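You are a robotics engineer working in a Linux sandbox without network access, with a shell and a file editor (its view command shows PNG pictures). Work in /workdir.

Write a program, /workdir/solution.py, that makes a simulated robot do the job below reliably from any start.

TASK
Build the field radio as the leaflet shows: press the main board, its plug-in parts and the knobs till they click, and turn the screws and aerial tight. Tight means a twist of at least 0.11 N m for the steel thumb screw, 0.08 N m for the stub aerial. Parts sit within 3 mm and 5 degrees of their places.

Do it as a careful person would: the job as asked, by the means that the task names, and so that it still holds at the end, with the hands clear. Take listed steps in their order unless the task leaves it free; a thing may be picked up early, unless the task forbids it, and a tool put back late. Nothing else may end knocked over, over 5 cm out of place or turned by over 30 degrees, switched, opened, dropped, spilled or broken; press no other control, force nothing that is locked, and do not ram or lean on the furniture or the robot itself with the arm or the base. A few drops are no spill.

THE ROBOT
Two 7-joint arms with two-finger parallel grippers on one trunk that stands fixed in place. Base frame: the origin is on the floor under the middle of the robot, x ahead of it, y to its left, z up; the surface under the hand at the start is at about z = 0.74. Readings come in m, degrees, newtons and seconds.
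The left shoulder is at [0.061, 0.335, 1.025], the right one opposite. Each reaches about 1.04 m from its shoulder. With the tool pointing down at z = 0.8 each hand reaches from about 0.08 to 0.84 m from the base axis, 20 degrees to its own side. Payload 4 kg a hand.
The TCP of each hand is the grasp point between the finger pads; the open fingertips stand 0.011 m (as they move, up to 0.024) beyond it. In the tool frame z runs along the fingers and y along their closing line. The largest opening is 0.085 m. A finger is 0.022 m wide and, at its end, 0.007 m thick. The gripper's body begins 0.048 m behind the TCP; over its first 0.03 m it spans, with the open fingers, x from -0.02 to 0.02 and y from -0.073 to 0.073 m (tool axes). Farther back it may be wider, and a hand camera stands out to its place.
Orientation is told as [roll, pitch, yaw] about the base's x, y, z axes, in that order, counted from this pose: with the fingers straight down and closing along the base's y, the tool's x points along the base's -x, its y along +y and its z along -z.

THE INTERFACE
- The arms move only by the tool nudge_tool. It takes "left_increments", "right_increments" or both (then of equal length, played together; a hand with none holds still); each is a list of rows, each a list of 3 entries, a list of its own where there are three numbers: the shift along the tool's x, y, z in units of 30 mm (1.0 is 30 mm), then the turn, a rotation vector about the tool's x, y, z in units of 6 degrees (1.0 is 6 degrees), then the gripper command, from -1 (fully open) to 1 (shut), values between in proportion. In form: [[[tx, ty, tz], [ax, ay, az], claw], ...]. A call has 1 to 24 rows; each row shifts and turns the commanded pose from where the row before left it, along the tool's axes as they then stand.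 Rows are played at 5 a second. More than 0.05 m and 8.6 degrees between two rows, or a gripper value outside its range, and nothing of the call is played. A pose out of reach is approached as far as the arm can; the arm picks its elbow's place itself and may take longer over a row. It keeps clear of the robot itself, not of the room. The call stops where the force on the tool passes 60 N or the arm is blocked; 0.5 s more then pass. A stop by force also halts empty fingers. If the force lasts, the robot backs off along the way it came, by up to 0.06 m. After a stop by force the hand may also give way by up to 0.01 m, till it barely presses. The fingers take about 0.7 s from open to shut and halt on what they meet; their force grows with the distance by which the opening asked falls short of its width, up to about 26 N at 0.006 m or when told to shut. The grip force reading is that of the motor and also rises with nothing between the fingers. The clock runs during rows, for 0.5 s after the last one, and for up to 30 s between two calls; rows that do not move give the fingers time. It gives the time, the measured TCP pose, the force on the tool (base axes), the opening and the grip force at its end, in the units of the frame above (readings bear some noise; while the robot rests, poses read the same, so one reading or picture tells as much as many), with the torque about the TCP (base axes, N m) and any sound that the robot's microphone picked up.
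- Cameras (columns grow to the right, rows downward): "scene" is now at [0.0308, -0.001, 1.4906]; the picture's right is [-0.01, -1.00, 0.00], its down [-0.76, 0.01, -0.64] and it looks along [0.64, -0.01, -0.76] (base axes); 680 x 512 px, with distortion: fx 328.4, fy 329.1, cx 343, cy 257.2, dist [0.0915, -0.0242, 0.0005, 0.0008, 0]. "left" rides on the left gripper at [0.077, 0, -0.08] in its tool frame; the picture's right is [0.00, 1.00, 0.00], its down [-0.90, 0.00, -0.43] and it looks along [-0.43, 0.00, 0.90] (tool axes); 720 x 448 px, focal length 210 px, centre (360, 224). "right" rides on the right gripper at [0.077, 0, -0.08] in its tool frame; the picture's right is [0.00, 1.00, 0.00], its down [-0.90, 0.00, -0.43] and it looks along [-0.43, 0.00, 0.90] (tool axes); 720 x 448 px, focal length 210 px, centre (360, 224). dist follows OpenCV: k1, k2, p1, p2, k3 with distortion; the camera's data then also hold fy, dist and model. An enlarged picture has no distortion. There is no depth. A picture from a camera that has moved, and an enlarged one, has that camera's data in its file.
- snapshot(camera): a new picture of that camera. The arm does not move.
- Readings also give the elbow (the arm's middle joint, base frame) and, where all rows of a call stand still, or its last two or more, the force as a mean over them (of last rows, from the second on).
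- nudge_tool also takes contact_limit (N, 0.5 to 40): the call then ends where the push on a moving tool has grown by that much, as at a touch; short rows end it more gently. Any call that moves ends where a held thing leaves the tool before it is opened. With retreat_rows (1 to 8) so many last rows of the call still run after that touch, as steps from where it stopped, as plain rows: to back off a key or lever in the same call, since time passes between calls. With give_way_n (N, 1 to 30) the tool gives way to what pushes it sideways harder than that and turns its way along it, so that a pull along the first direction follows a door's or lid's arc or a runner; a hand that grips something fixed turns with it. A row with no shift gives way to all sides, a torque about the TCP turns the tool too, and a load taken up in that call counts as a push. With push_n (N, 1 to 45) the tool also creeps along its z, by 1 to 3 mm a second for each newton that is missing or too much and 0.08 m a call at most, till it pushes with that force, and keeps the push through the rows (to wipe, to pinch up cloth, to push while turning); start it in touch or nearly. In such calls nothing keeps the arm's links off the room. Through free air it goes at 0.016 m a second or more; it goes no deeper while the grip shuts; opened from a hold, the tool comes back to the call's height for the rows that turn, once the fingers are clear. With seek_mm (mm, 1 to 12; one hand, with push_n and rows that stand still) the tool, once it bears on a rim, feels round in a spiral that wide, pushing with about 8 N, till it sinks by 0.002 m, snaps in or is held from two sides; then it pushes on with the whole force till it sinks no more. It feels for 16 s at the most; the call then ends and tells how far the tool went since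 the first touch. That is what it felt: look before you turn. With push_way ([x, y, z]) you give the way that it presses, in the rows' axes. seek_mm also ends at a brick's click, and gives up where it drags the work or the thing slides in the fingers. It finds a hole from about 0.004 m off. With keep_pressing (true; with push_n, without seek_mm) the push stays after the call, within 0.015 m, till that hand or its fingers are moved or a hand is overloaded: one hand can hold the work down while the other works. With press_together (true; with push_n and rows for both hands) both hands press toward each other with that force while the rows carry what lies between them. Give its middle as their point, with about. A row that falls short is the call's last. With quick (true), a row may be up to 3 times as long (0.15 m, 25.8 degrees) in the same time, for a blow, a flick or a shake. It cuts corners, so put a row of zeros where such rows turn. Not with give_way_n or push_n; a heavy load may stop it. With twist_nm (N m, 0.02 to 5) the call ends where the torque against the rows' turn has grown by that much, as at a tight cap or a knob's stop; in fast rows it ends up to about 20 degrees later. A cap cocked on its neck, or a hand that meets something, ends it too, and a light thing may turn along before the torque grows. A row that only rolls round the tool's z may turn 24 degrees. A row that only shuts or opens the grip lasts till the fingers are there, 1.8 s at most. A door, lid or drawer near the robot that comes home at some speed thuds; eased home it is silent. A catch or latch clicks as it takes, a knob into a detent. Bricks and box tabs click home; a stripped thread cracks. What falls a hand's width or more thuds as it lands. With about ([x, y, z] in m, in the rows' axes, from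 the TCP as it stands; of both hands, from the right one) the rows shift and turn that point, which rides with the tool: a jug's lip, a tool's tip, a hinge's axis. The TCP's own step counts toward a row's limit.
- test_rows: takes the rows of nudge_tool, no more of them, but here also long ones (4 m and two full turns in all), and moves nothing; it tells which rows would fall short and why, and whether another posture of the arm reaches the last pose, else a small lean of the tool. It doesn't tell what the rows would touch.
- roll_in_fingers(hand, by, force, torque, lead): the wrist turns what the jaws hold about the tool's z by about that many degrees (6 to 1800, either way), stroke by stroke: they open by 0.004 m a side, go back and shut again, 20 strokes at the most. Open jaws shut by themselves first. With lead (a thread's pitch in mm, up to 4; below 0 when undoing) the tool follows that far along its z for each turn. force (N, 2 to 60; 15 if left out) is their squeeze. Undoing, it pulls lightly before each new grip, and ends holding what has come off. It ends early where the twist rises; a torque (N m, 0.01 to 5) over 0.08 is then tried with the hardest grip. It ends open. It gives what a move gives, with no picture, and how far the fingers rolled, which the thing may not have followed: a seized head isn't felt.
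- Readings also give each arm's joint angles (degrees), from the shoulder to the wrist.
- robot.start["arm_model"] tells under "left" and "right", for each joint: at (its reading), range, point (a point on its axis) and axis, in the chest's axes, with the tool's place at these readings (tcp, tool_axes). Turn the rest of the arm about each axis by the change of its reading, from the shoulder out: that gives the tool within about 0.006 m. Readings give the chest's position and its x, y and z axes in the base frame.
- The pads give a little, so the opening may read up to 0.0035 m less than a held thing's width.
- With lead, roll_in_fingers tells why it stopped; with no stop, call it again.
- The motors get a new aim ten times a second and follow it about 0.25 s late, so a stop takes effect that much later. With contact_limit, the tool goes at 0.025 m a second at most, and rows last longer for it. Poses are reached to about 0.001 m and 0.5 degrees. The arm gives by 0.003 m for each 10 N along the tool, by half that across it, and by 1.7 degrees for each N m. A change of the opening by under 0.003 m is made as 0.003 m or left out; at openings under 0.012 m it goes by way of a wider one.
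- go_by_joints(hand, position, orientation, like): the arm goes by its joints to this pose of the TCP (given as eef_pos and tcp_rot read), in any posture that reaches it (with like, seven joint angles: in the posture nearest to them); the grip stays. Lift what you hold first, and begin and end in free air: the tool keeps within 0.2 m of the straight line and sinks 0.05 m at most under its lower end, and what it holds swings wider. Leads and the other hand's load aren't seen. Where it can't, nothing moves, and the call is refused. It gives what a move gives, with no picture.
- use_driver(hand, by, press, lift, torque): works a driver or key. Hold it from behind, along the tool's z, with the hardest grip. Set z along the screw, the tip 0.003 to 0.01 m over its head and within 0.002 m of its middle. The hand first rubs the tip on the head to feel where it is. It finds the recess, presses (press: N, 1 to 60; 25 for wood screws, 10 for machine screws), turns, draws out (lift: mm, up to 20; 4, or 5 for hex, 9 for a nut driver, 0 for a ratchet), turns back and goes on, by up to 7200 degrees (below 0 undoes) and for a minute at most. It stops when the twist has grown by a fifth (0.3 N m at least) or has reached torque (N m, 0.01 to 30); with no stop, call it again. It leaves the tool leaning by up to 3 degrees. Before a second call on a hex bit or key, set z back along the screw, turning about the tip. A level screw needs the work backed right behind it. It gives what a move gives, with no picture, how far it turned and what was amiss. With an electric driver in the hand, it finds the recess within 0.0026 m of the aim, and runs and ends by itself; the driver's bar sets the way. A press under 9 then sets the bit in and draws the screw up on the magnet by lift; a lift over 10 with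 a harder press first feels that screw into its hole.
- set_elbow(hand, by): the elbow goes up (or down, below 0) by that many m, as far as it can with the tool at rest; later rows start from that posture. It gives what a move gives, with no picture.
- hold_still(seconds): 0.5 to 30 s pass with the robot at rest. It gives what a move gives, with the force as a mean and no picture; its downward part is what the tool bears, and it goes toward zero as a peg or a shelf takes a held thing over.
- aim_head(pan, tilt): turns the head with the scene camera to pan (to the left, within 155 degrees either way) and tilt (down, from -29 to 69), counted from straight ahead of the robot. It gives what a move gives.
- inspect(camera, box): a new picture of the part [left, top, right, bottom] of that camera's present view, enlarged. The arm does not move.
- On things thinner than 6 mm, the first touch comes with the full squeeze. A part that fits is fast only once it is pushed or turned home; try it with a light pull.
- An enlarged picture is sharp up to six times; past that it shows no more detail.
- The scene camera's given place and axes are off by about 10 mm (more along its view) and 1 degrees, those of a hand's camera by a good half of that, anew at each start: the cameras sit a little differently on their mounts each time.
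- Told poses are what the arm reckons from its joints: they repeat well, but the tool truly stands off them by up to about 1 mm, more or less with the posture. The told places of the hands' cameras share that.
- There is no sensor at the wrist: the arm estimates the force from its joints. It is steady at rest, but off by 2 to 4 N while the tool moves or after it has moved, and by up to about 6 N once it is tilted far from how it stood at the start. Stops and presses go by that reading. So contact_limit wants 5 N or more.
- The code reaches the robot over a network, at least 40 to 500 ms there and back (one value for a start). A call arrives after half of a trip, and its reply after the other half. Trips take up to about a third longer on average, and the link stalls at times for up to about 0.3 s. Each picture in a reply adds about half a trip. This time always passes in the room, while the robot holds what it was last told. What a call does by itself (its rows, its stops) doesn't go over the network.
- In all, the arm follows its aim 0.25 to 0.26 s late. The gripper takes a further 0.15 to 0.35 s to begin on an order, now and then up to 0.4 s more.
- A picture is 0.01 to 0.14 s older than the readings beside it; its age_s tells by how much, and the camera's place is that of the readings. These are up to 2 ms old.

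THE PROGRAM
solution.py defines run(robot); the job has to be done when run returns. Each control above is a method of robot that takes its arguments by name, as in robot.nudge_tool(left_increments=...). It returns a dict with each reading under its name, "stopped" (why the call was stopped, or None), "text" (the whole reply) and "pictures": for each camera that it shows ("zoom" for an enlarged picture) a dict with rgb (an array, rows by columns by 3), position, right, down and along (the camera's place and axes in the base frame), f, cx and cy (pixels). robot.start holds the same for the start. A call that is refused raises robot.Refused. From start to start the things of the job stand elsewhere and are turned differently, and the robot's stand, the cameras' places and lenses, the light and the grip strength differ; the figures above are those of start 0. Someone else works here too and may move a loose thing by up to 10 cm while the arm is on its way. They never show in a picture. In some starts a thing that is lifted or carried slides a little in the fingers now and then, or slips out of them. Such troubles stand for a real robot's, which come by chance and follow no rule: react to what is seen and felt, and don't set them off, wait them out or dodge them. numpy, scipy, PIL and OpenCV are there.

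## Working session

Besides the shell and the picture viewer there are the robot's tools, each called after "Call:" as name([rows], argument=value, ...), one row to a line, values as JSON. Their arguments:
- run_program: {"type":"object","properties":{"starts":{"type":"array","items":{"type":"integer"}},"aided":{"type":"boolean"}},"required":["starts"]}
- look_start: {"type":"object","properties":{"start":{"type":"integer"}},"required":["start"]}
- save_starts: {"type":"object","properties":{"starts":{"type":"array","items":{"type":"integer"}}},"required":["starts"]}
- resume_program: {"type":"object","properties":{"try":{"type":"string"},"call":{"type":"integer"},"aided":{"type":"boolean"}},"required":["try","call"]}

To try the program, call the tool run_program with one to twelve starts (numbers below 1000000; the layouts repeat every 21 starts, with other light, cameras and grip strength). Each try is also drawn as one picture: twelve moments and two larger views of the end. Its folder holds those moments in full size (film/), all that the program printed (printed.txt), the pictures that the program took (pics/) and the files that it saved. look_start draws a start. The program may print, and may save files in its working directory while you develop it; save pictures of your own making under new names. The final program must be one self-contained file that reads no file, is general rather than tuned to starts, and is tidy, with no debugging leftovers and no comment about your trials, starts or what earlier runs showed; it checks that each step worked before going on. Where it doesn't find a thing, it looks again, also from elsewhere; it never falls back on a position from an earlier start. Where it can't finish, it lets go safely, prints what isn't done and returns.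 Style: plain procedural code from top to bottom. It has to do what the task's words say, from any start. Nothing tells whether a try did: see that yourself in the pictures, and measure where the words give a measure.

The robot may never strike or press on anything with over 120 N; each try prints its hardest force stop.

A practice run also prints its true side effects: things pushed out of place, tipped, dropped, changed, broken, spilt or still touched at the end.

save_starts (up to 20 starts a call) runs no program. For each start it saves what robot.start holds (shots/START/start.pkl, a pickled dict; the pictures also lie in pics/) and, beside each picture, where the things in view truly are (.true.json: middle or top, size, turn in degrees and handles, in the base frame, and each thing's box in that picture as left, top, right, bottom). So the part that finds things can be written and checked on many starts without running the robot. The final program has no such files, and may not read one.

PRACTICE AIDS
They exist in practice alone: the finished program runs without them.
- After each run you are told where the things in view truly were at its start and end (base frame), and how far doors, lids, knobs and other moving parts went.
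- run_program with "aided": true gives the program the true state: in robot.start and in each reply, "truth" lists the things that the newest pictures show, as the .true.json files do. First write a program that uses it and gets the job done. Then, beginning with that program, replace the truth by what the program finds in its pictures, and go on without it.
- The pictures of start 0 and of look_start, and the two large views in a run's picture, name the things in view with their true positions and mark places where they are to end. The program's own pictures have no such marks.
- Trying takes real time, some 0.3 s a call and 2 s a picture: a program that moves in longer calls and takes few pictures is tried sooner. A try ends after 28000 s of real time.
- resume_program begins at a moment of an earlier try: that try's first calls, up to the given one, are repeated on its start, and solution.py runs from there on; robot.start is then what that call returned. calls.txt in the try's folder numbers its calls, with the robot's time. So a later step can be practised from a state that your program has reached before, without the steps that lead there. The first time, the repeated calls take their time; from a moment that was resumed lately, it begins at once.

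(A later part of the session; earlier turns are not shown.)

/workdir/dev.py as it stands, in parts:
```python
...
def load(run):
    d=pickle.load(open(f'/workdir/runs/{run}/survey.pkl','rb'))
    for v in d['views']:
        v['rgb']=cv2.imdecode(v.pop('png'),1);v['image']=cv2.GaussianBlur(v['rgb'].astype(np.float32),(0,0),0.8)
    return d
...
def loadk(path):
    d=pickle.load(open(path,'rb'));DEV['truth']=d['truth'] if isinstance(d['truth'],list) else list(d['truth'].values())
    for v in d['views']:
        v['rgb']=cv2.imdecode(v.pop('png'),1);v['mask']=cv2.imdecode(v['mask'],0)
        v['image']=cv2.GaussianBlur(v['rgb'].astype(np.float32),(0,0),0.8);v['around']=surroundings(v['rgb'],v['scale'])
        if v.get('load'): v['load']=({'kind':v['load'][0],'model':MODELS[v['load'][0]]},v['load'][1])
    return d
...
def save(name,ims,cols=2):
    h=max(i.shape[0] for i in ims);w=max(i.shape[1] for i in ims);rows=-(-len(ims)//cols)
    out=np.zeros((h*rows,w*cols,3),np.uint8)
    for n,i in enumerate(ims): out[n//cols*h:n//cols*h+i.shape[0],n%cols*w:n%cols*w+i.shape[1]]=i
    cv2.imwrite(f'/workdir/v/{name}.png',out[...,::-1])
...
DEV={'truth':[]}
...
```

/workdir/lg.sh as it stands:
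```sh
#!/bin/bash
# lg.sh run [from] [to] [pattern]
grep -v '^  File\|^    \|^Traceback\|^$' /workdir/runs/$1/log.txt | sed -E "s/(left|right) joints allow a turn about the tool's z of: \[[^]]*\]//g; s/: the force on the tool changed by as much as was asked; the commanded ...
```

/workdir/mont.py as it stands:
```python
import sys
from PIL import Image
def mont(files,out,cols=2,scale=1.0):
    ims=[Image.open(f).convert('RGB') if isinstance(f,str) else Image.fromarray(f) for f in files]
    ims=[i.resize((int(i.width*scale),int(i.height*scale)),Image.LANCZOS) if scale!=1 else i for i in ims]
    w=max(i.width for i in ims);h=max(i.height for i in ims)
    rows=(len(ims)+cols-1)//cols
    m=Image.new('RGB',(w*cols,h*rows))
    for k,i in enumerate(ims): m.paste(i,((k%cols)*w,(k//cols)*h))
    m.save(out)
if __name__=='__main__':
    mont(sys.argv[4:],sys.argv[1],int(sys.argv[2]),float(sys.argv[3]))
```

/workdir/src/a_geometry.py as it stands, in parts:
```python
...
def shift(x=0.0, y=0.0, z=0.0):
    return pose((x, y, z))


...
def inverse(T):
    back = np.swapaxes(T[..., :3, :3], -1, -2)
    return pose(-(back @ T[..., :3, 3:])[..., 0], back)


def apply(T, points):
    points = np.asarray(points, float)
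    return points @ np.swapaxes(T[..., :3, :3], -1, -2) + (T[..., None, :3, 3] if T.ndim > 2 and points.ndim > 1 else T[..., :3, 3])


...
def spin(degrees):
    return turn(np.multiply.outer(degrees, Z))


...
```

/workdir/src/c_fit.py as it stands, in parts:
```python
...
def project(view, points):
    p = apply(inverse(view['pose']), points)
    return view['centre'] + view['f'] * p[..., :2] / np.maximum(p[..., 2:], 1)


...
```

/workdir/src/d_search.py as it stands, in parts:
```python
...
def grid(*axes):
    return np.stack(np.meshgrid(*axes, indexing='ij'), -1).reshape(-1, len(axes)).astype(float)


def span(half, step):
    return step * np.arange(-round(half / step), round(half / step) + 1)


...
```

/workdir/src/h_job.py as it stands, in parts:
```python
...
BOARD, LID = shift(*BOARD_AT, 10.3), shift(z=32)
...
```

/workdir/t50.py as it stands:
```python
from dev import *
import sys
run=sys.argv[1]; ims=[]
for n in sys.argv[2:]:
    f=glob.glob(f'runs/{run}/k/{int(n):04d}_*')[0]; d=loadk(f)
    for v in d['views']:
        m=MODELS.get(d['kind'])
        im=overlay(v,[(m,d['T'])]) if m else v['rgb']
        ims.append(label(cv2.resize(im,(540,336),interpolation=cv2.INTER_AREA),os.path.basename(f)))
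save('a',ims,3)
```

View /workdir/v/a.png

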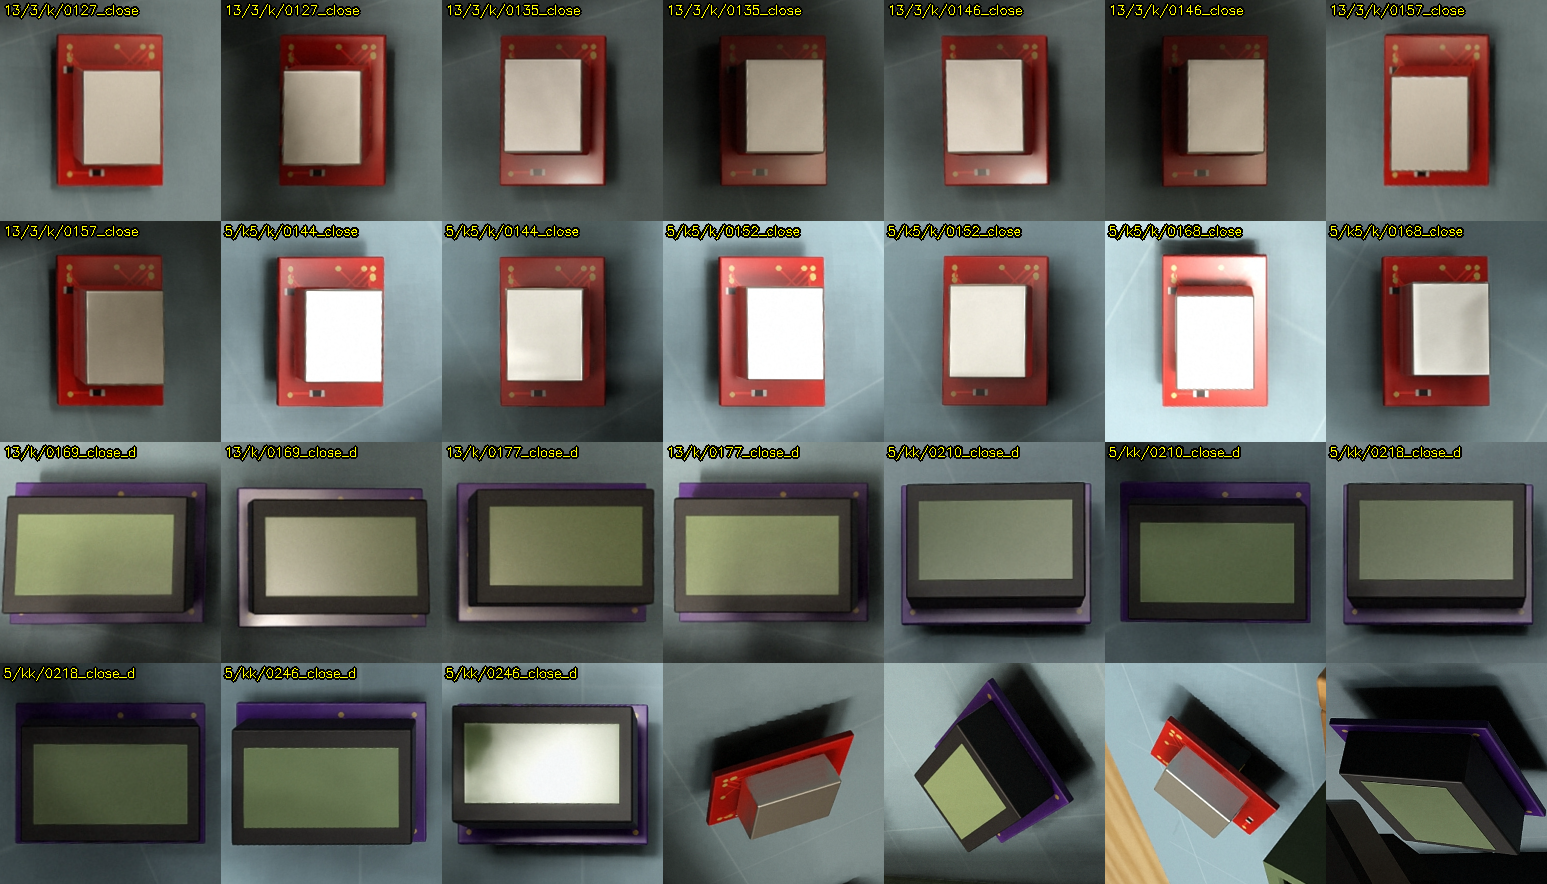

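```bash
cd /workdir && grep -h "sits \|FELT" runs/014_start13/log.txt runs/014_start5/log.txt | cut -c1-170; W=200 ./lg.sh 014_start13 383 | grep -v "== \|route\|sits" | head -30; W=200 ./lg.sh 014_start5 | grep -i -A12 "pick processor" | grep -v route; ls runs/014_start13; python - <<'E'
import pickle,glob
for r in (13,5):
  for f in sorted(glob.glob(f'/workdir/runs/014_start{r}/k/*'))[3:]:
    t=pickle.load(open(f,'rb'))['truth']
    p=[(x['centre'],x['tilt'],x['yaw']) for x in t if 'processor' in x['name'] and 'centre' in x]
    if p and p!=globals().get('last'): print(r,f[-28:],p)
    if p: last=p
E
```

```text
[95 150s w293] sits board [0.76 0.6  0.42 0.41] [ 0.  -0.1 -0.2  0.5 -0.3  0.1] <err [-0.4 -0.3 -0. ] yaw 0 tilt 0/0>
[120 192s w384] sits processor [0.78 0.63 0.46 0.56] [-0.7 -0.   0.6  0.6 -1.2  0.8] <err [ 0.4 -0.4 -1. ] yaw -1 tilt 0/6>
[194 309s w572] sits display [0.93 0.78 0.34 0.21] [-0.1  0.1 -0.3  0.5 -0.4  1.5] <err [-1.   0.1  0.1] yaw -2 tilt 0/0>
[325 620s w1131] sits crystal [0.98 0.38 0.23 0.24] [ 0.  -0.1  0.   0.1  0.1  0.2] <err [-0.3 -0.9  0.4] yaw 0 tilt 0/0>
[355 662s w1209] sits buzzer [0.78 0.21 0.19 0.29] [ 0.1  0.  -0.  -0.3  0.2 -0. ] <err [-0.2 -0.  -0.3] yaw -1 tilt 0/0>
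[383 711s w1288] FELT battery -2.2 <err [-1.6 -0.5  1.4] yaw -0 tilt 0/0>
[415 766s w1392] FELT shield -0.7 <err [ 0.  -0.5 -1.6] yaw 0 tilt 0/0>
[422 774s w1408] sits board [0.75 0.63 0.39 0.17] [-0.1  0.2  0.2 -0.3  0.1 -0. ] <err [0.7 0.1 0.5] yaw 0 tilt 0/0>
[422 774s w1408] sits battery [0.77 0.71 0.16 0.17] [-1.1  0.1  1.2 -0.8 -0.3 -0.2] <err [0.9 1.1 0.7] yaw 0 tilt 0/0>
[422 774s w1408] sits display [0.92 0.79 0.39 0.33] [-0.6  0.2  0.9 -0.7  0.4  1. ] <err [0.8 0.1 0.3] yaw -1 tilt 0/0>
[422 774s w1408] sits processor [0.67 0.5  0.37 0.31] [-0.1  0.2  0.5 -1.1 -0.7  0.6] <err [ 0.7  0.1 -0.4] yaw -1 tilt 0/4>
[422 774s w1408] sits buzzer [0.81 0.2  0.16 0.22] [-0.  -0.1  0.2  0.1 -0.5  0. ] <err [0.8 0.1 0.4] yaw -1 tilt 0/0>
[422 774s w1408] sits crystal [0.54 0.2  0.17 0.45] [ 0.1 -0.3 -0.   0.1  0.1  0.2] <err [0.7 0.1 0.3] yaw 0 tilt 0/0>
[422 774s w1409] sits shield [0.85 0.61 0.45 0.24] [-0.5  0.1 -0.1  1.3  0.3  0.1] <err [ 0.7  0.1 -0.3] yaw 0 tilt 0/0>
[95 168s w314] sits board [0.84 0.5  0.41 0.48] [ 0.1 -0.  -0.3  0.3  0.6  0.1] <err [-0.2  0.4 -0. ] yaw -0 tilt 0/0>
[138 250s w494] FELT processor -1.8 <err [ 0.2  0.3 -0.8] yaw -0 tilt 0/1>
[202 385s w800] FELT tuner -0.2 <err [ 0.2  0.1 -0.6] yaw 1 tilt 0/4>
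[269 519s w1119] FELT display -0.8 <err [ 0.   0.3 -1.5] yaw 0 tilt 1/6>
[308 599s w1268] sits crystal [0.82 0.42 0.15 0.41] [ 0.   0.1 -0.  -0.1  0.   0.3] <err [-0.5  0.3 -0.2] yaw 0 tilt 0/0>
[358 704s w1427] sits buzzer [0.79 0.26 0.13 0.21] [ 0.1 -0.  -0.1 -0.2  0.2  0. ] <err [ 0.3  0.5 -0.7] yaw -3 tilt 0/0>
[380 740s w1494] sits battery [0.94 0.3  0.55 0.45] [ 0.6 -0.1 -0.4  0.1  0.  -0.1] <err [-0.6 -0.2  0.8] yaw 0 tilt 0/0>
[412 824s w1689] FELT shield -1.1 <err [-0.4  0.3 -1.6] yaw -0 tilt 1/0>
[419 833s w1709] sits board [0.71 0.53 0.47 0.34] [-0.   0.3 -0.6 -0.2  0.4 -0.1] <err [-1.2  0.2  1. ] yaw -0 tilt 0/0>
[419 833s w1709] sits display [0.91 0.51 0.13 0.22] [ 0.1  0.2  0.2 -0.2 -1.2  0.1] <err [-1.4  0.3  1. ] yaw -0 tilt 0/0>
[419 833s w1709] sits battery [0.65 0.3  0.23 0.19] [ 0.7 -0.1 -0.8  0.3  0.3 -0.1] <err [-1.6 -0.7  1.7] yaw -0 tilt 0/0>
[419 833s w1709] sits processor [0.76 0.67 0.19 0.24] [ 0.  -0.1  0.4  0.1  0.4  0.2] <err [-1.2  0.3  0. ] yaw -0 tilt 0/1>
[419 833s w1710] sits buzzer [0.73 0.25 0.15 0.25] [-0.1 -0.1 -0.2 -0.5 -0.1  0. ] <err [-1.3  0.3  1. ] yaw -3 tilt 0/0>
[419 833s w1710] sits shield [0.9  0.42 0.2  0.23] [-0.6 -0.2  0.3  1.   0.1  0.3] <err [-1.   0.3  0. ] yaw -0 tilt 0/0>
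[419 833s w1710] sits crystal [0.81 0.22 0.08 0.41] [ 0.1 -0.1 -0.5 -0.1  0.5  0.2] <err [-1.2  0.3  0.8] yaw -0 tilt 0/0>
[383 711s w1288] {push_n: 15} right [704.7 -17.1 797.4] F [-2.6 -1.4 15.6] w 0.0 | 
[383 711s w1288] FELT battery -2.2 <err [-1.6 -0.5 1.4] yaw -0 tilt 0/0>
[390 720s w1302] close shield 282 0.78 moved [ 0.1 0.7 -1.7] tilt 2.0 <err [-0.3 0.2 -0.1] yaw -0 tilt 2/0>
[394 729s w1312] pick shield right short -0.1 width 40 40.0 lean 29.0 spare 14 off [-0.6 -0.4 -0.5 0.2 0.2 0.1]
[396 730s w1316] held shield [0.96 0.69 0.84 0.88 0.8 ] [-0.3 -0. 0.4 0.5 2. -0.1] <err [-0.5 0.2 -1.8] yaw 0 tilt 1/0>
[399 734s w1324] held shield [0.85 0.56 0.41 0.62 0.61] [-0.4 -0. 0.7 0.2 0. 0.1] <err [-0.7 -0.6 -1.8] yaw -0 tilt 0/1>
[400 734s w1327] radio 0.75 [-0.5 -0.1 0.5 -0.1 -0.1 0.1] at [704.3 69.4 752.3]
[402 737s w1330] held shield [0.86 0.85 0.51 0.58 0.74] [-0.1 -0. 0.1 0.1 -0.1 0.1] <err [-0.8 -0.6 -2. ] yaw 0 tilt 1/1>
[403 737s w1334] radio 0.73 [-0.1 0.1 0.6 -0.2 -0.1 0. ] at [704.2 69.4 752.4]
[404 742s w1339] FEED shield short -0.7 rim 3.9 lean 28.0 off [0.4 0. ]
[405 744s w1349] {push_n: 20} right [714.3 124.3 792.5] F [-3.3 -2.6 20.9] w 40.0 | 
[405 744s w1349] PRESSED shield 20 False short -1.6
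[406 746s w1356] {push_n: 28} right [714.4 124.2 792.4] F [-4.5 -3.3 29.7] w 40.0 | 
[406 746s w1356] PRESSED shield 28 False short -1.7
[413 759s w1380] radio 0.68 [-0.2 -1. 0.5 -0.3 0.2 0.2] at [704. 68.4 752.3]
[415 766s w1392] {push_n: 34} left [714.3 132.8 808.3] F [-9.2 5.2 36.1] w 0.0 | heard: snap
[415 766s w1392] FELT shield -0.7 <err [ 0. -0.5 -1.6] yaw 0 tilt 0/0>
[422 774s w1407] radio 0.72 [ 0.7 0.7 0.6 -0.1 0.1 -0. ] at [704.7 69.1 752.4]
[103 182s w332] pick processor left short -0.3 width 18 17.9 lean 12.0 spare 14 off [ 0.6 -0.5 -0.3 -0. -0.1 -0.1]
[105 184s w338] held processor [0.68 0.21 0.4 0.64 0.56] [ 0.2 -0.3 0.3 0.3 0.1 -1. ] <err [ 0.5 0.3 -0.8] yaw 0 tilt 2/4>
[105 184s w338] == processor cpu 54
[108 191s w356] held processor [0.65 0.42 0.53 0.35 0.55] [ 0.1 -0. -0.2 0.1 0.1 -0.1] <err [-0.2 0.6 -1.1] yaw -0 tilt 0/3>
[109 195s w362] set down, short -0.5
[111 198s w369] == processor cpu 56
[115 202s w377] close processor 276 0.91 moved [ 0. -0.2 -0.2] tilt 3.0 <err [-0.4 0.8 -0.4] yaw 1 tilt 3/0>
[118 209s w386] pick processor left short -0.3 width 18 17.9 lean 3.0 spare 14 off [-0. 0.1 0.1 0.1 -0. -0. ]
[120 210s w392] held processor [0.81 0.57 0.54 0.47 0.51] [-0.2 -0.1 -0.2 0.7 1.3 0.1] <err [-1.3 0.3 -0.1] yaw 1 tilt 1/0>
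[120 210s w392] == processor cpu 56
[123 214s w399] held processor [0.92 0.58 0.66 0.61 0.64] [-0.1 -0. 0.2 0.4 0.4 0.1] <err [-1. -0.2 -1.3] yaw -0 tilt 1/1>
[124 214s w401] radio 0.76 [-1.1 -0.4 -0.4 0.1 0.5 0. ] at [703.8 120. 751.7]
[126 217s w408] held processor [0.85 0.37 0.4 0.44 0.59] [ 0. -0. -0.2 0.4 -0.2 -0.1] <err [-0.8 0.2 -0.8] yaw 0 tilt 1/1>
[127 217s w411] radio 0.75 [ 0. 0. -0.2 0.1 0.5 -0. ] at [703.8 120. 751.9]
[127 217s w412] == lined up processor cpu 59
[128 222s w421] FEED processor short 6.0 rim 7 lean 3.0 off [ 0.2 -0.3]
[129 229s w445] {push_n: 10, seek_mm: 3} left [703.3 150.7 798.4] F [1.2 0. 1.3] w 17.9 | the left tool went since the first touch: [0.00, 0.00, -0.00] heard: snap stopped in row 8 (left hand): it san
[129 229s w445] SOUGHT short -0.2 off [0.2 0.2]
[130 232s w454] {push_n: 20} left [703.1 150.7 797.8] F [-5. 2.2 20.5] w 17.9 | 
calls.txt
ck
film
film.png
k
log.txt
pics
printed.txt
solution.py
texts.txt
13 4_start13/k/0070_survey_.pkl [([0.519, -0.328, 0.76], 0, 4.0)]
13 13/k/0108_held_processor.pkl [([0.52, -0.327, 0.796], 2, 4.0)]
13 13/k/0111_held_processor.pkl [([0.714, 0.1, 0.821], 3, -89.0)]
13 13/k/0114_held_processor.pkl [([0.706, 0.093, 0.786], 1, -90.0)]
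13 13/k/0120_followed_radio.pkl [([0.714, 0.1, 0.774], 6, -89.0)]
13 13/k/0325_followed_radio.pkl [([0.714, 0.1, 0.774], 5, -89.0)]
13 rt13/k/0390_close_shield.pkl [([0.715, 0.1, 0.774], 5, -89.0)]
13 13/k/0413_followed_radio.pkl [([0.714, 0.1, 0.774], 4, -89.0)]
13 13/k/0422_followed_radio.pkl [([0.714, 0.099, 0.774], 4, -89.0)]
5 14_start5/k/0070_survey_.pkl [([0.804, 0.151, 0.76], 0, 124.0)]
5 t5/k/0105_held_processor.pkl [([0.804, 0.15, 0.796], 4, 125.0)]
5 t5/k/0108_held_processor.pkl [([0.559, 0.18, 0.787], 3, -120.0)]
5 5/k/0115_close_processor.pkl [([0.56, 0.18, 0.76], 0, -120.0)]
5 t5/k/0120_held_processor.pkl [([0.56, 0.181, 0.795], 0, -120.0)]
5 t5/k/0123_held_processor.pkl [([0.716, 0.15, 0.821], 1, -90.0)]
5 t5/k/0124_followed_radio.pkl [([0.716, 0.15, 0.82], 1, -90.0)]
5 t5/k/0126_held_processor.pkl [([0.715, 0.15, 0.786], 1, -90.0)]
5 t5/k/0136_followed_radio.pkl [([0.715, 0.15, 0.774], 1, -90.0)]
5 tart5/k/0144_close_tuner.pkl [([0.715, 0.15, 0.774], 2, -89.0)]
5 start5/k/0187_held_tuner.pkl [([0.715, 0.15, 0.774], 1, -89.0)]
5 t5/k/0308_followed_radio.pkl [([0.716, 0.15, 0.774], 2, -90.0)]
5 art5/k/0341_close_buzzer.pkl [([0.716, 0.15, 0.774], 1, -90.0)]
5 t5/k/0358_followed_radio.pkl [([0.715, 0.15, 0.774], 1, -90.0)]
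5 t5/k/0410_followed_radio.pkl [([0.714, 0.149, 0.774], 1, -90.0)]
5 t5/k/0419_followed_radio.pkl [([0.715, 0.149, 0.774], 1, -90.0)]
```

```bash
cd /workdir && cat > t55.py <<'E'
import pickle,glob,sys
for r in sys.argv[1].split(','):
 for name in sys.argv[2:]:
  last=None;out=[]
  for f in sorted(glob.glob(f'/workdir/runs/{r}/k/*'))[3:]:
    t=pickle.load(open(f,'rb'))['truth']
    p=[([round(1000*c) for c in x['centre']],x['tilt'],round(x['yaw'])) for x in t if name in x['name'] and 'centre' in x and x['centre'][2]<0.78 and abs(x['centre'][0]-0.71)<0.02]
    if p and p!=last: out.append(f"{f.split('/')[-1][:4]}:{p[0]}")
    if p: last=p
  print(r,name,' '.join(out).replace(' ',''))
E
python t55.py 014_start5,014_start13 tuner display crystal buzzer shield; W=200 ./lg.sh 014_start5 | grep -i -A14 "lined up display" | grep -v "route\|held\|radio" | tail -12;  W=200 ./lg.sh 014_start5 | grep -i -A14 "lined up tuner" | grep -v "route\|held\|radio" | tail -12; W=200 ./lg.sh 014_start5 | grep -i -A14 "lined up shield" | grep -v "route\|held\|radio" | head -12; python t50.py 014_start13 120 422; python - <<'E'
import pickle
t=pickle.load(open('/workdir/runs/014_start13/k/0120_followed_radio.pkl','rb'))['truth']
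print([x for x in t if 'processor' in x['name'] or 'main board' in x['name']])
E
```

```text
014_start5 tuner 0200:([714,184,773],4,-91)0210:([715,184,773],0,-91)0308:([716,184,773],0,-91)0358:([715,184,773],0,-91)0410:([714,183,773],0,-91)0419:([715,183,773],0,-91)
014_start5 display 0267:([715,76,775],6,-90)0275:([716,76,774],0,-90)0410:([715,75,774],0,-90)
014_start5 crystal 0308:([716,127,773],0,90)0358:([715,127,773],0,90)0410:([715,126,773],0,90)
014_start5 buzzer 0070:([696,-225,761],0,-31)0358:([715,107,774],0,-177)0380:([716,107,774],0,-177)0410:([715,106,774],0,-177)
014_start5 shield 0410:([714,183,776],0,-90)0419:([715,183,775],0,-90)
014_start13 tuner 
014_start13 display 0194:([715,26,774],0,-88)0413:([714,25,774],0,-88)0422:([714,25,774],0,-89)
014_start13 crystal 0325:([715,77,773],0,-90)0413:([714,76,773],0,-90)
014_start13 buzzer 0355:([715,57,774],0,91)0413:([714,56,774],0,91)
014_start13 shield 0413:([714,133,776],0,-90)0422:([714,133,775],0,-90)
[259 492s w1040] FEED display short 6.1 rim 7 lean 1.0 off [-0.5 -0.2]
[260 498s w1065] {push_n: 10, seek_mm: 3} left [714.5 77.2 799.1] F [ 0.7 -0.3 -1.7] w 22.1 | the left tool went since the first touch: [-0.00, 0.00, -0.00] heard: snap stopped in row 8 (left hand): i
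[260 498s w1065] SOUGHT short 0.7 off [-0.6 0.3]
[261 501s w1074] {push_n: 20} left [714.2 77.2 798.7] F [-4.1 1.5 20.9] w 22.1 | 
[261 501s w1074] PRESSED display 20 False short 0.3
[262 503s w1084] {push_n: 28} left [714.4 77.1 798.6] F [-6.5 3. 29.8] w 22.1 | 
[262 503s w1084] PRESSED display 28 False short 0.2
[264 508s w1096] == display cpu 90
[269 519s w1119] {push_n: 34} left [717. 75.9 805.8] F [-4.4 1.9 34.6] w 0.0 | 
[269 519s w1119] FELT display -0.8 <err [ 0. 0.3 -1.5] yaw 0 tilt 1/6>
[270 520s w1126] == crystal cpu 91
[275 533s w1148] close crystal 22 0.78 moved [ 0. -0.8 0.3] tilt 57.0 <err [1.1 0.3 0.1] tilt 57/56>
[192 353s w706] FEED tuner short 6.5 rim 7 lean 2.0 off [0.2 0. ]
[193 363s w744] {push_n: 10, seek_mm: 3} left [714.2 185.4 801. ] F [ 0.3 0.9 -0.4] w 17.9 | the left tool went since the first touch: [-0.00, 0.00, -0.00] heard: snap stopped in row 8 (left hand): it
[193 363s w744] SOUGHT short 1.0 off [0.1 1.5]
[194 366s w752] {push_n: 20} left [714.2 185.2 800.3] F [-5.4 2.2 21.9] w 17.9 | 
[194 366s w752] PRESSED tuner 20 False short 0.3
[195 368s w762] {push_n: 28} left [714.2 185.1 799.9] F [-7.1 2. 29.2] w 17.9 | 
[195 368s w762] PRESSED tuner 28 False short -0.1
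[197 372s w773] == tuner cpu 77
[202 385s w800] {push_n: 34} left [715.1 184.2 804.2] F [-6.4 1.9 34.6] w 0.0 | 
[202 385s w800] FELT tuner -0.2 <err [ 0.2 0.1 -0.6] yaw 1 tilt 0/4>
[203 387s w807] == display cpu 78
[210 398s w827] close display 285 0.91 moved [-1. -0.3 -1.6] tilt 2.0 <err [-0.2 -0.1 0.1] yaw 180 tilt 2/0>
[399 773s w1546] == lined up shield cpu 150
[400 778s w1553] FEED shield short 2.8 rim 3.9 lean 38.0 off [ 0.2 -0.5]
[401 796s w1629] {push_n: 10, seek_mm: 3} right [714.3 174.1 793.2] F [ 2.4 -0.4 6.5] w 40.0 | the right tool went since the first touch: [-0.00, -0.00, -0.00]
[401 796s w1629] SOUGHT short 0.6 off [-0.8 -1.6]
[402 798s w1639] {push_n: 20} right [714.3 174.1 792.8] F [-1.9 -3.4 19.6] w 40.0 | 
[402 798s w1639] PRESSED shield 20 False short 0.2
[403 801s w1649] {push_n: 28} right [714.4 174.2 792.3] F [-2.3 -4.5 29.4] w 40.0 | 
[403 801s w1649] PRESSED shield 28 False short -0.3
[405 805s w1658] == shield cpu 150
[412 824s w1689] {push_n: 34} left [713.9 183.3 808. ] F [-7. 1.6 35.3] w 0.0 | heard: snap
[412 824s w1689] FELT shield -1.1 <err [-0.4 0.3 -1.6] yaw -0 tilt 1/0>
[419 833s w1709] sits board [0.71 0.53 0.47 0.34] [-0. 0.3 -0.6 -0.2 0.4 -0.1] <err [-1.2 0.2 1. ] yaw -0 tilt 0/0>
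[{'name': 'green main board', 'centre': [0.715, 0.082, 0.767], 'size': [0.16, 0.056, 0.01], 'yaw': -90.0, 'tilt': 0, 'foot_top_z': [0.762, 0.772]}, {'name': 'blue processor module', 'centre': [0.714, 0.1, 0.774], 'size': [0.024, 0.04, 0.017], 'yaw': -89.0, 'tilt': 6, 'foot_top_z': [0.764, 0.785]}]
```

View /workdir/v/a.png

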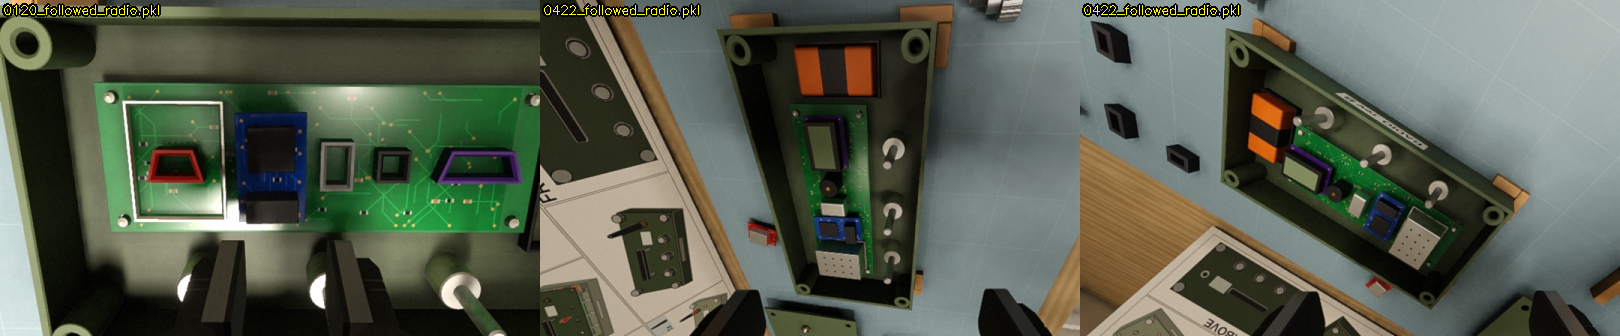

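```bash
cd /workdir && export OMP_NUM_THREADS=1 OPENBLAS_NUM_THREADS=1 && cat > t56.py <<'E'
from dev import *
for f in ('014_start9/k/0400_followed_radio.pkl','014_start5/k/0419_followed_radio.pkl','014_start13/k/0422_followed_radio.pkl','014_start1/k/0204_followed_radio.pkl'):
    d=loadk('runs/'+f)
    c=[t for t in DEV['truth'] if 'case' in t['name']][0]; print(c)
    C=shift(*np.array(c['centre'][:2])*1000,752)@spin(c['yaw'])
    for t in DEV['truth']:
        if 'centre' in t:
            p=apply(inverse(C),1000*np.array(t['centre']))
            if abs(p[0])<110 and abs(p[1])<60: print('  ',t['name'],p.round(1),t['foot_top_z'],t['yaw'],t['tilt'])
obs=[]
for f in ('014_start9/k/0106_followed_radio.pkl','014_start9/k/0299_followed_radio.pkl','014_start9/k/0375_followed_radio.pkl','014_start1/k/0093_followed_radio.pkl'):
    d=loadk('runs/'+f)
    obs+=[(v,d['T']@LID) for v in d['views']]
ims=[]
for v,T in obs:
    g=grid(span(20,0.2),span(20,0.2),[10])[:,[1,0,2]]*(1,-1,1)+(83,10,0)
    uv=project(v,apply(T,g)).astype(np.float32).reshape(201,201,2)
    im=cv2.resize(cv2.remap(v['rgb'],uv[...,0],uv[...,1],cv2.INTER_LINEAR),None,fx=2,fy=2)
    cv2.drawMarker(im,(201,201),(255,0,255),0,130,1);cv2.circle(im,(201,201),65,(255,0,255));ims.append(im)
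save('a',ims,3)
E
python t56.py
```

```text
Traceback (most recent call last):
  File "/workdir/t56.py", line 4, in <module>
    c=[t for t in DEV['truth'] if 'case' in t['name']][0]; print(c)
      ~~~~~~~~~~~~~~~~~~~~~~~~~~~~~~~~~~~~~~~~~~~~~~~~^^^
IndexError: list index out of range
```

View /workdir/v/a.png

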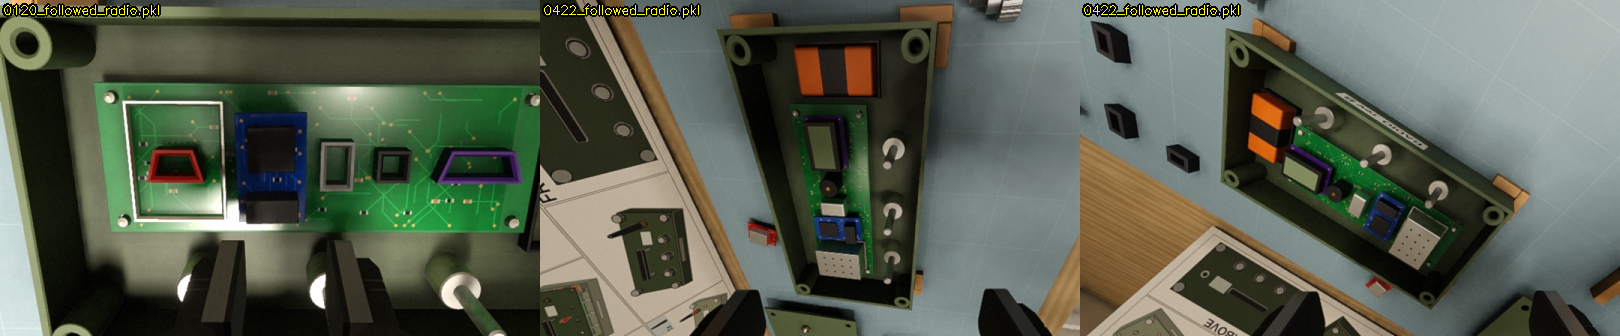

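```bash
cd /workdir && export OMP_NUM_THREADS=1 OPENBLAS_NUM_THREADS=1 && python - <<'E'
s=open('t56.py').read()
s=s.replace("""    c=[t for t in DEV['truth'] if 'case' in t['name']][0]; print(c)
    C=shift(*np.array(c['centre'][:2])*1000,752)@spin(c['yaw'])""","""    C=shift(705,20+50*round((d['T'][1,3]-20)/50),752)@spin(-90);print(d['T'][:3,3])""")
open('t56.py','w').write(s)
E
python t56.py
```

```text
[704.64  19.62 751.88]
   radio lid [ 1.  0. 50.] [0.784, 0.821] -90.0 0
   steel thumb screw [101. -50.  42.] [0.782, 0.807] 166.0 0
   black radio knob [ -7. -38.  50.] [0.793, 0.81] -15.0 0
   black radio knob [-57. -38.  50.] [0.793, 0.81] 115.0 0
   black radio knob [ 43. -38.  50.] [0.793, 0.81] -99.0 0
   stub aerial [83.  7. 90.] [0.794, 0.889] 4.0 0
[703.78 119.2  752.96]
   orange battery [87.  0. 13.] [0.756, 0.774] 90.0 0
   green main board [-11.  10.  15.] [0.762, 0.772] -90.0 0
   red tuner module [-63.  10.  21.] [0.765, 0.781] -91.0 0
   blue processor module [-29.  10.  22.] [0.765, 0.783] -90.0 1
   purple display module [45. 10. 22.] [0.765, 0.783] -90.0 0
   silver crystal [-6. 10. 21.] [0.765, 0.781] 90.0 0
   black buzzer [14. 10. 22.] [0.765, 0.783] -177.0 0
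   tin shield [-63.  10.  23.] [0.764, 0.785] -90.0 0
[704.73  69.07 752.44]
   orange battery [89. -1. 13.] [0.756, 0.774] -90.0 0
   green main board [-11.   9.  15.] [0.762, 0.772] -90.0 0
   blue processor module [-29.   9.  22.] [0.764, 0.785] -89.0 4
   purple display module [45.  9. 22.] [0.765, 0.783] -89.0 0
   silver crystal [-6.  9. 21.] [0.765, 0.781] -90.0 0
   black buzzer [14.  9. 22.] [0.765, 0.783] 91.0 0
   tin shield [-63.   9.  23.] [0.764, 0.785] -90.0 0
[704.24  18.17 751.52]
   radio lid [ 1.  0. 50.] [0.784, 0.821] -89.0 0
   black radio knob [-57. -38.  50.] [0.793, 0.81] -33.0 0
   black radio knob [ -7. -38.  50.] [0.793, 0.81] -8.0 0
   black radio knob [ 43. -38.  50.] [0.793, 0.81] 156.0 0
```

View /workdir/v/a.png

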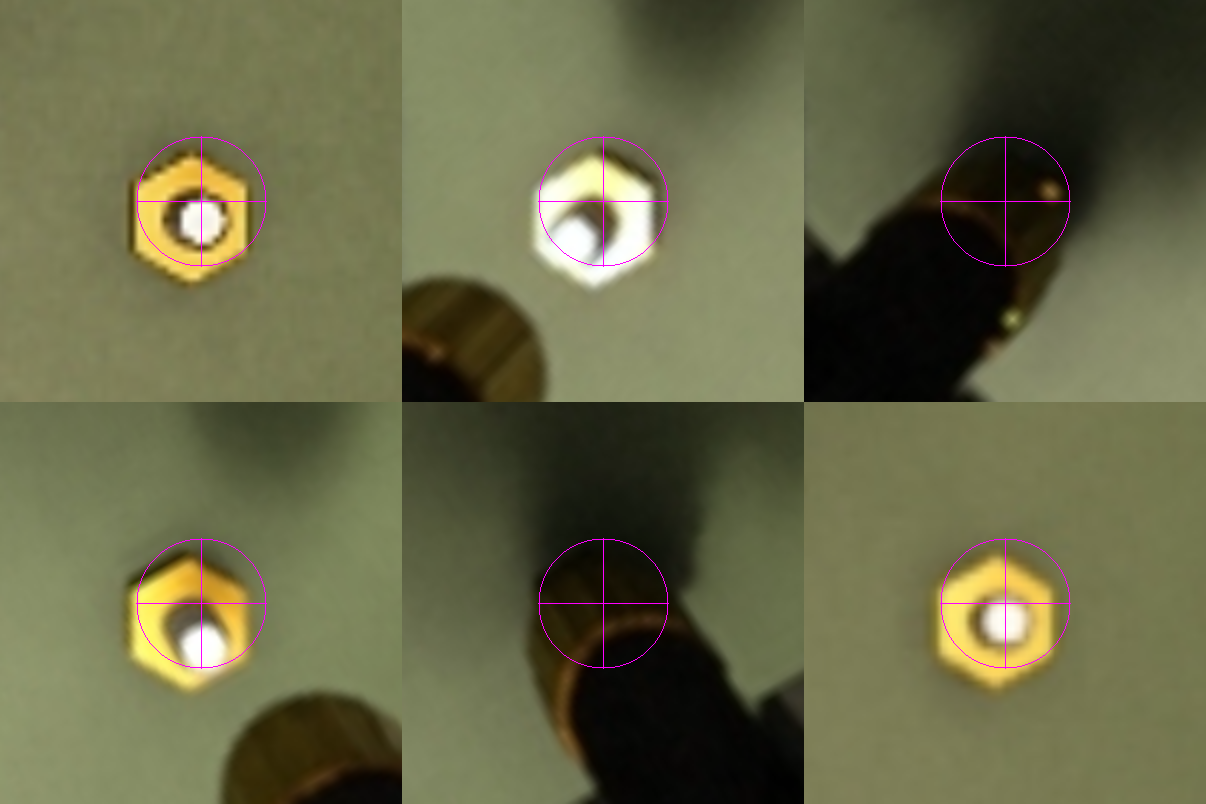

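```bash
cd /workdir && export OMP_NUM_THREADS=1 OPENBLAS_NUM_THREADS=1 && cp -r src src_bak4 && cat ed.py && sed -n '1,95p' src/a_geometry.py | grep -A6 "^def " | grep -v "^$" | head -120
```

```text
class F:
    def __init__(s,name): s.p='/workdir/src/'+name+'.py'; s.t=open(s.p).read()
    def __enter__(s): return s
    def __exit__(s,*e):
        if e[0] is None: open(s.p,'w').write(s.t)
    def rep(s,a,b):
        assert s.t.count(a)==1,(s.t.count(a),a)
        s.t=s.t.replace(a,b)
    def cut(s,a,b,new):
        """replace from the start of a up to the start of b (None: the end)"""
        assert s.t.count(a)==1,(s.t.count(a),a)
        i=s.t.index(a);j=len(s.t) if b is None else s.t.index(b,i+1)
        s.t=s.t[:i]+new+s.t[j:]
    def fn(s,name,new):
        """replace a whole top-level function"""
        import re
        m=re.search(r'^def '+name+r'\(.*?(?=\n\n\n|\Z)',s.t,re.S|re.M);assert m,name
        tail='\n' if m.end()==len(s.t) else ''
        s.t=s.t[:m.start()]+new.strip('\n')+tail+s.t[m.end():] if new else s.t[:m.start()]+s.t[m.end():].lstrip('\n')
def unit(v):
    return np.asarray(v) / np.maximum(np.linalg.norm(v, axis=-1, keepdims=True), 1e-12)
def pose(position=(0, 0, 0), axes=np.eye(3)):
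    """A pose, or a stack of them."""
    T = np.zeros(np.broadcast_shapes(np.shape(position)[:-1], np.shape(axes)[:-2]) + (4, 4))
    T[..., :3, :3] = axes
    T[..., :3, 3] = position
    T[..., 3, 3] = 1
    return T
--
def shift(x=0.0, y=0.0, z=0.0):
    return pose((x, y, z))
def turn(rotvec):
    return pose(axes=Rotation.from_rotvec(rotvec, degrees=True).as_matrix())
def inverse(T):
    back = np.swapaxes(T[..., :3, :3], -1, -2)
    return pose(-(back @ T[..., :3, 3:])[..., 0], back)
def apply(T, points):
    points = np.asarray(points, float)
    return points @ np.swapaxes(T[..., :3, :3], -1, -2) + (T[..., None, :3, 3] if T.ndim > 2 and points.ndim > 1 else T[..., :3, 3])
def rotvec_of(T):
    return Rotation.from_matrix(T[..., :3, :3]).as_rotvec(degrees=True)
def angle_between(a, b):
    return np.degrees(np.arccos(np.clip(np.sum(unit(a) * unit(b), -1), -1, 1)))
def swing(a, b):
    """The shortest rotation that takes direction a to direction b."""
    axis = np.cross(a, b) + 1e-9 * np.cross(a, (0.8, 0.6, 0.1))
    return turn(unit(axis) * np.asarray(angle_between(a, b))[..., None])
def about(T, point):
    """T carried out about a point instead of the origin."""
    return pose(point) @ T @ pose(-np.asarray(point))
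def step_of(six):
    return pose(six[:3]) @ turn(six[3:])
def gap(A, B):
    """Distance and angle between two poses."""
    return np.linalg.norm(A[..., :3, 3] - B[..., :3, 3], axis=-1), np.linalg.norm(rotvec_of(inverse(A) @ B), axis=-1)
def spin(degrees):
    return turn(np.multiply.outer(degrees, Z))
def wrapped(degrees):
    return (degrees + 180) % 360 - 180
# ---------------------------------------------------------------- solids and models
def prism(outline, z0, z1):
    return np.array([(x, y, z) for z in (z0, z1) for x, y in outline])
def box(w, d, z0, z1, x=0.0, y=0.0):
    return prism([(x + i * w / 2, y + j * d / 2) for i in (-1, 1) for j in (-1, 1)], z0, z1)
```

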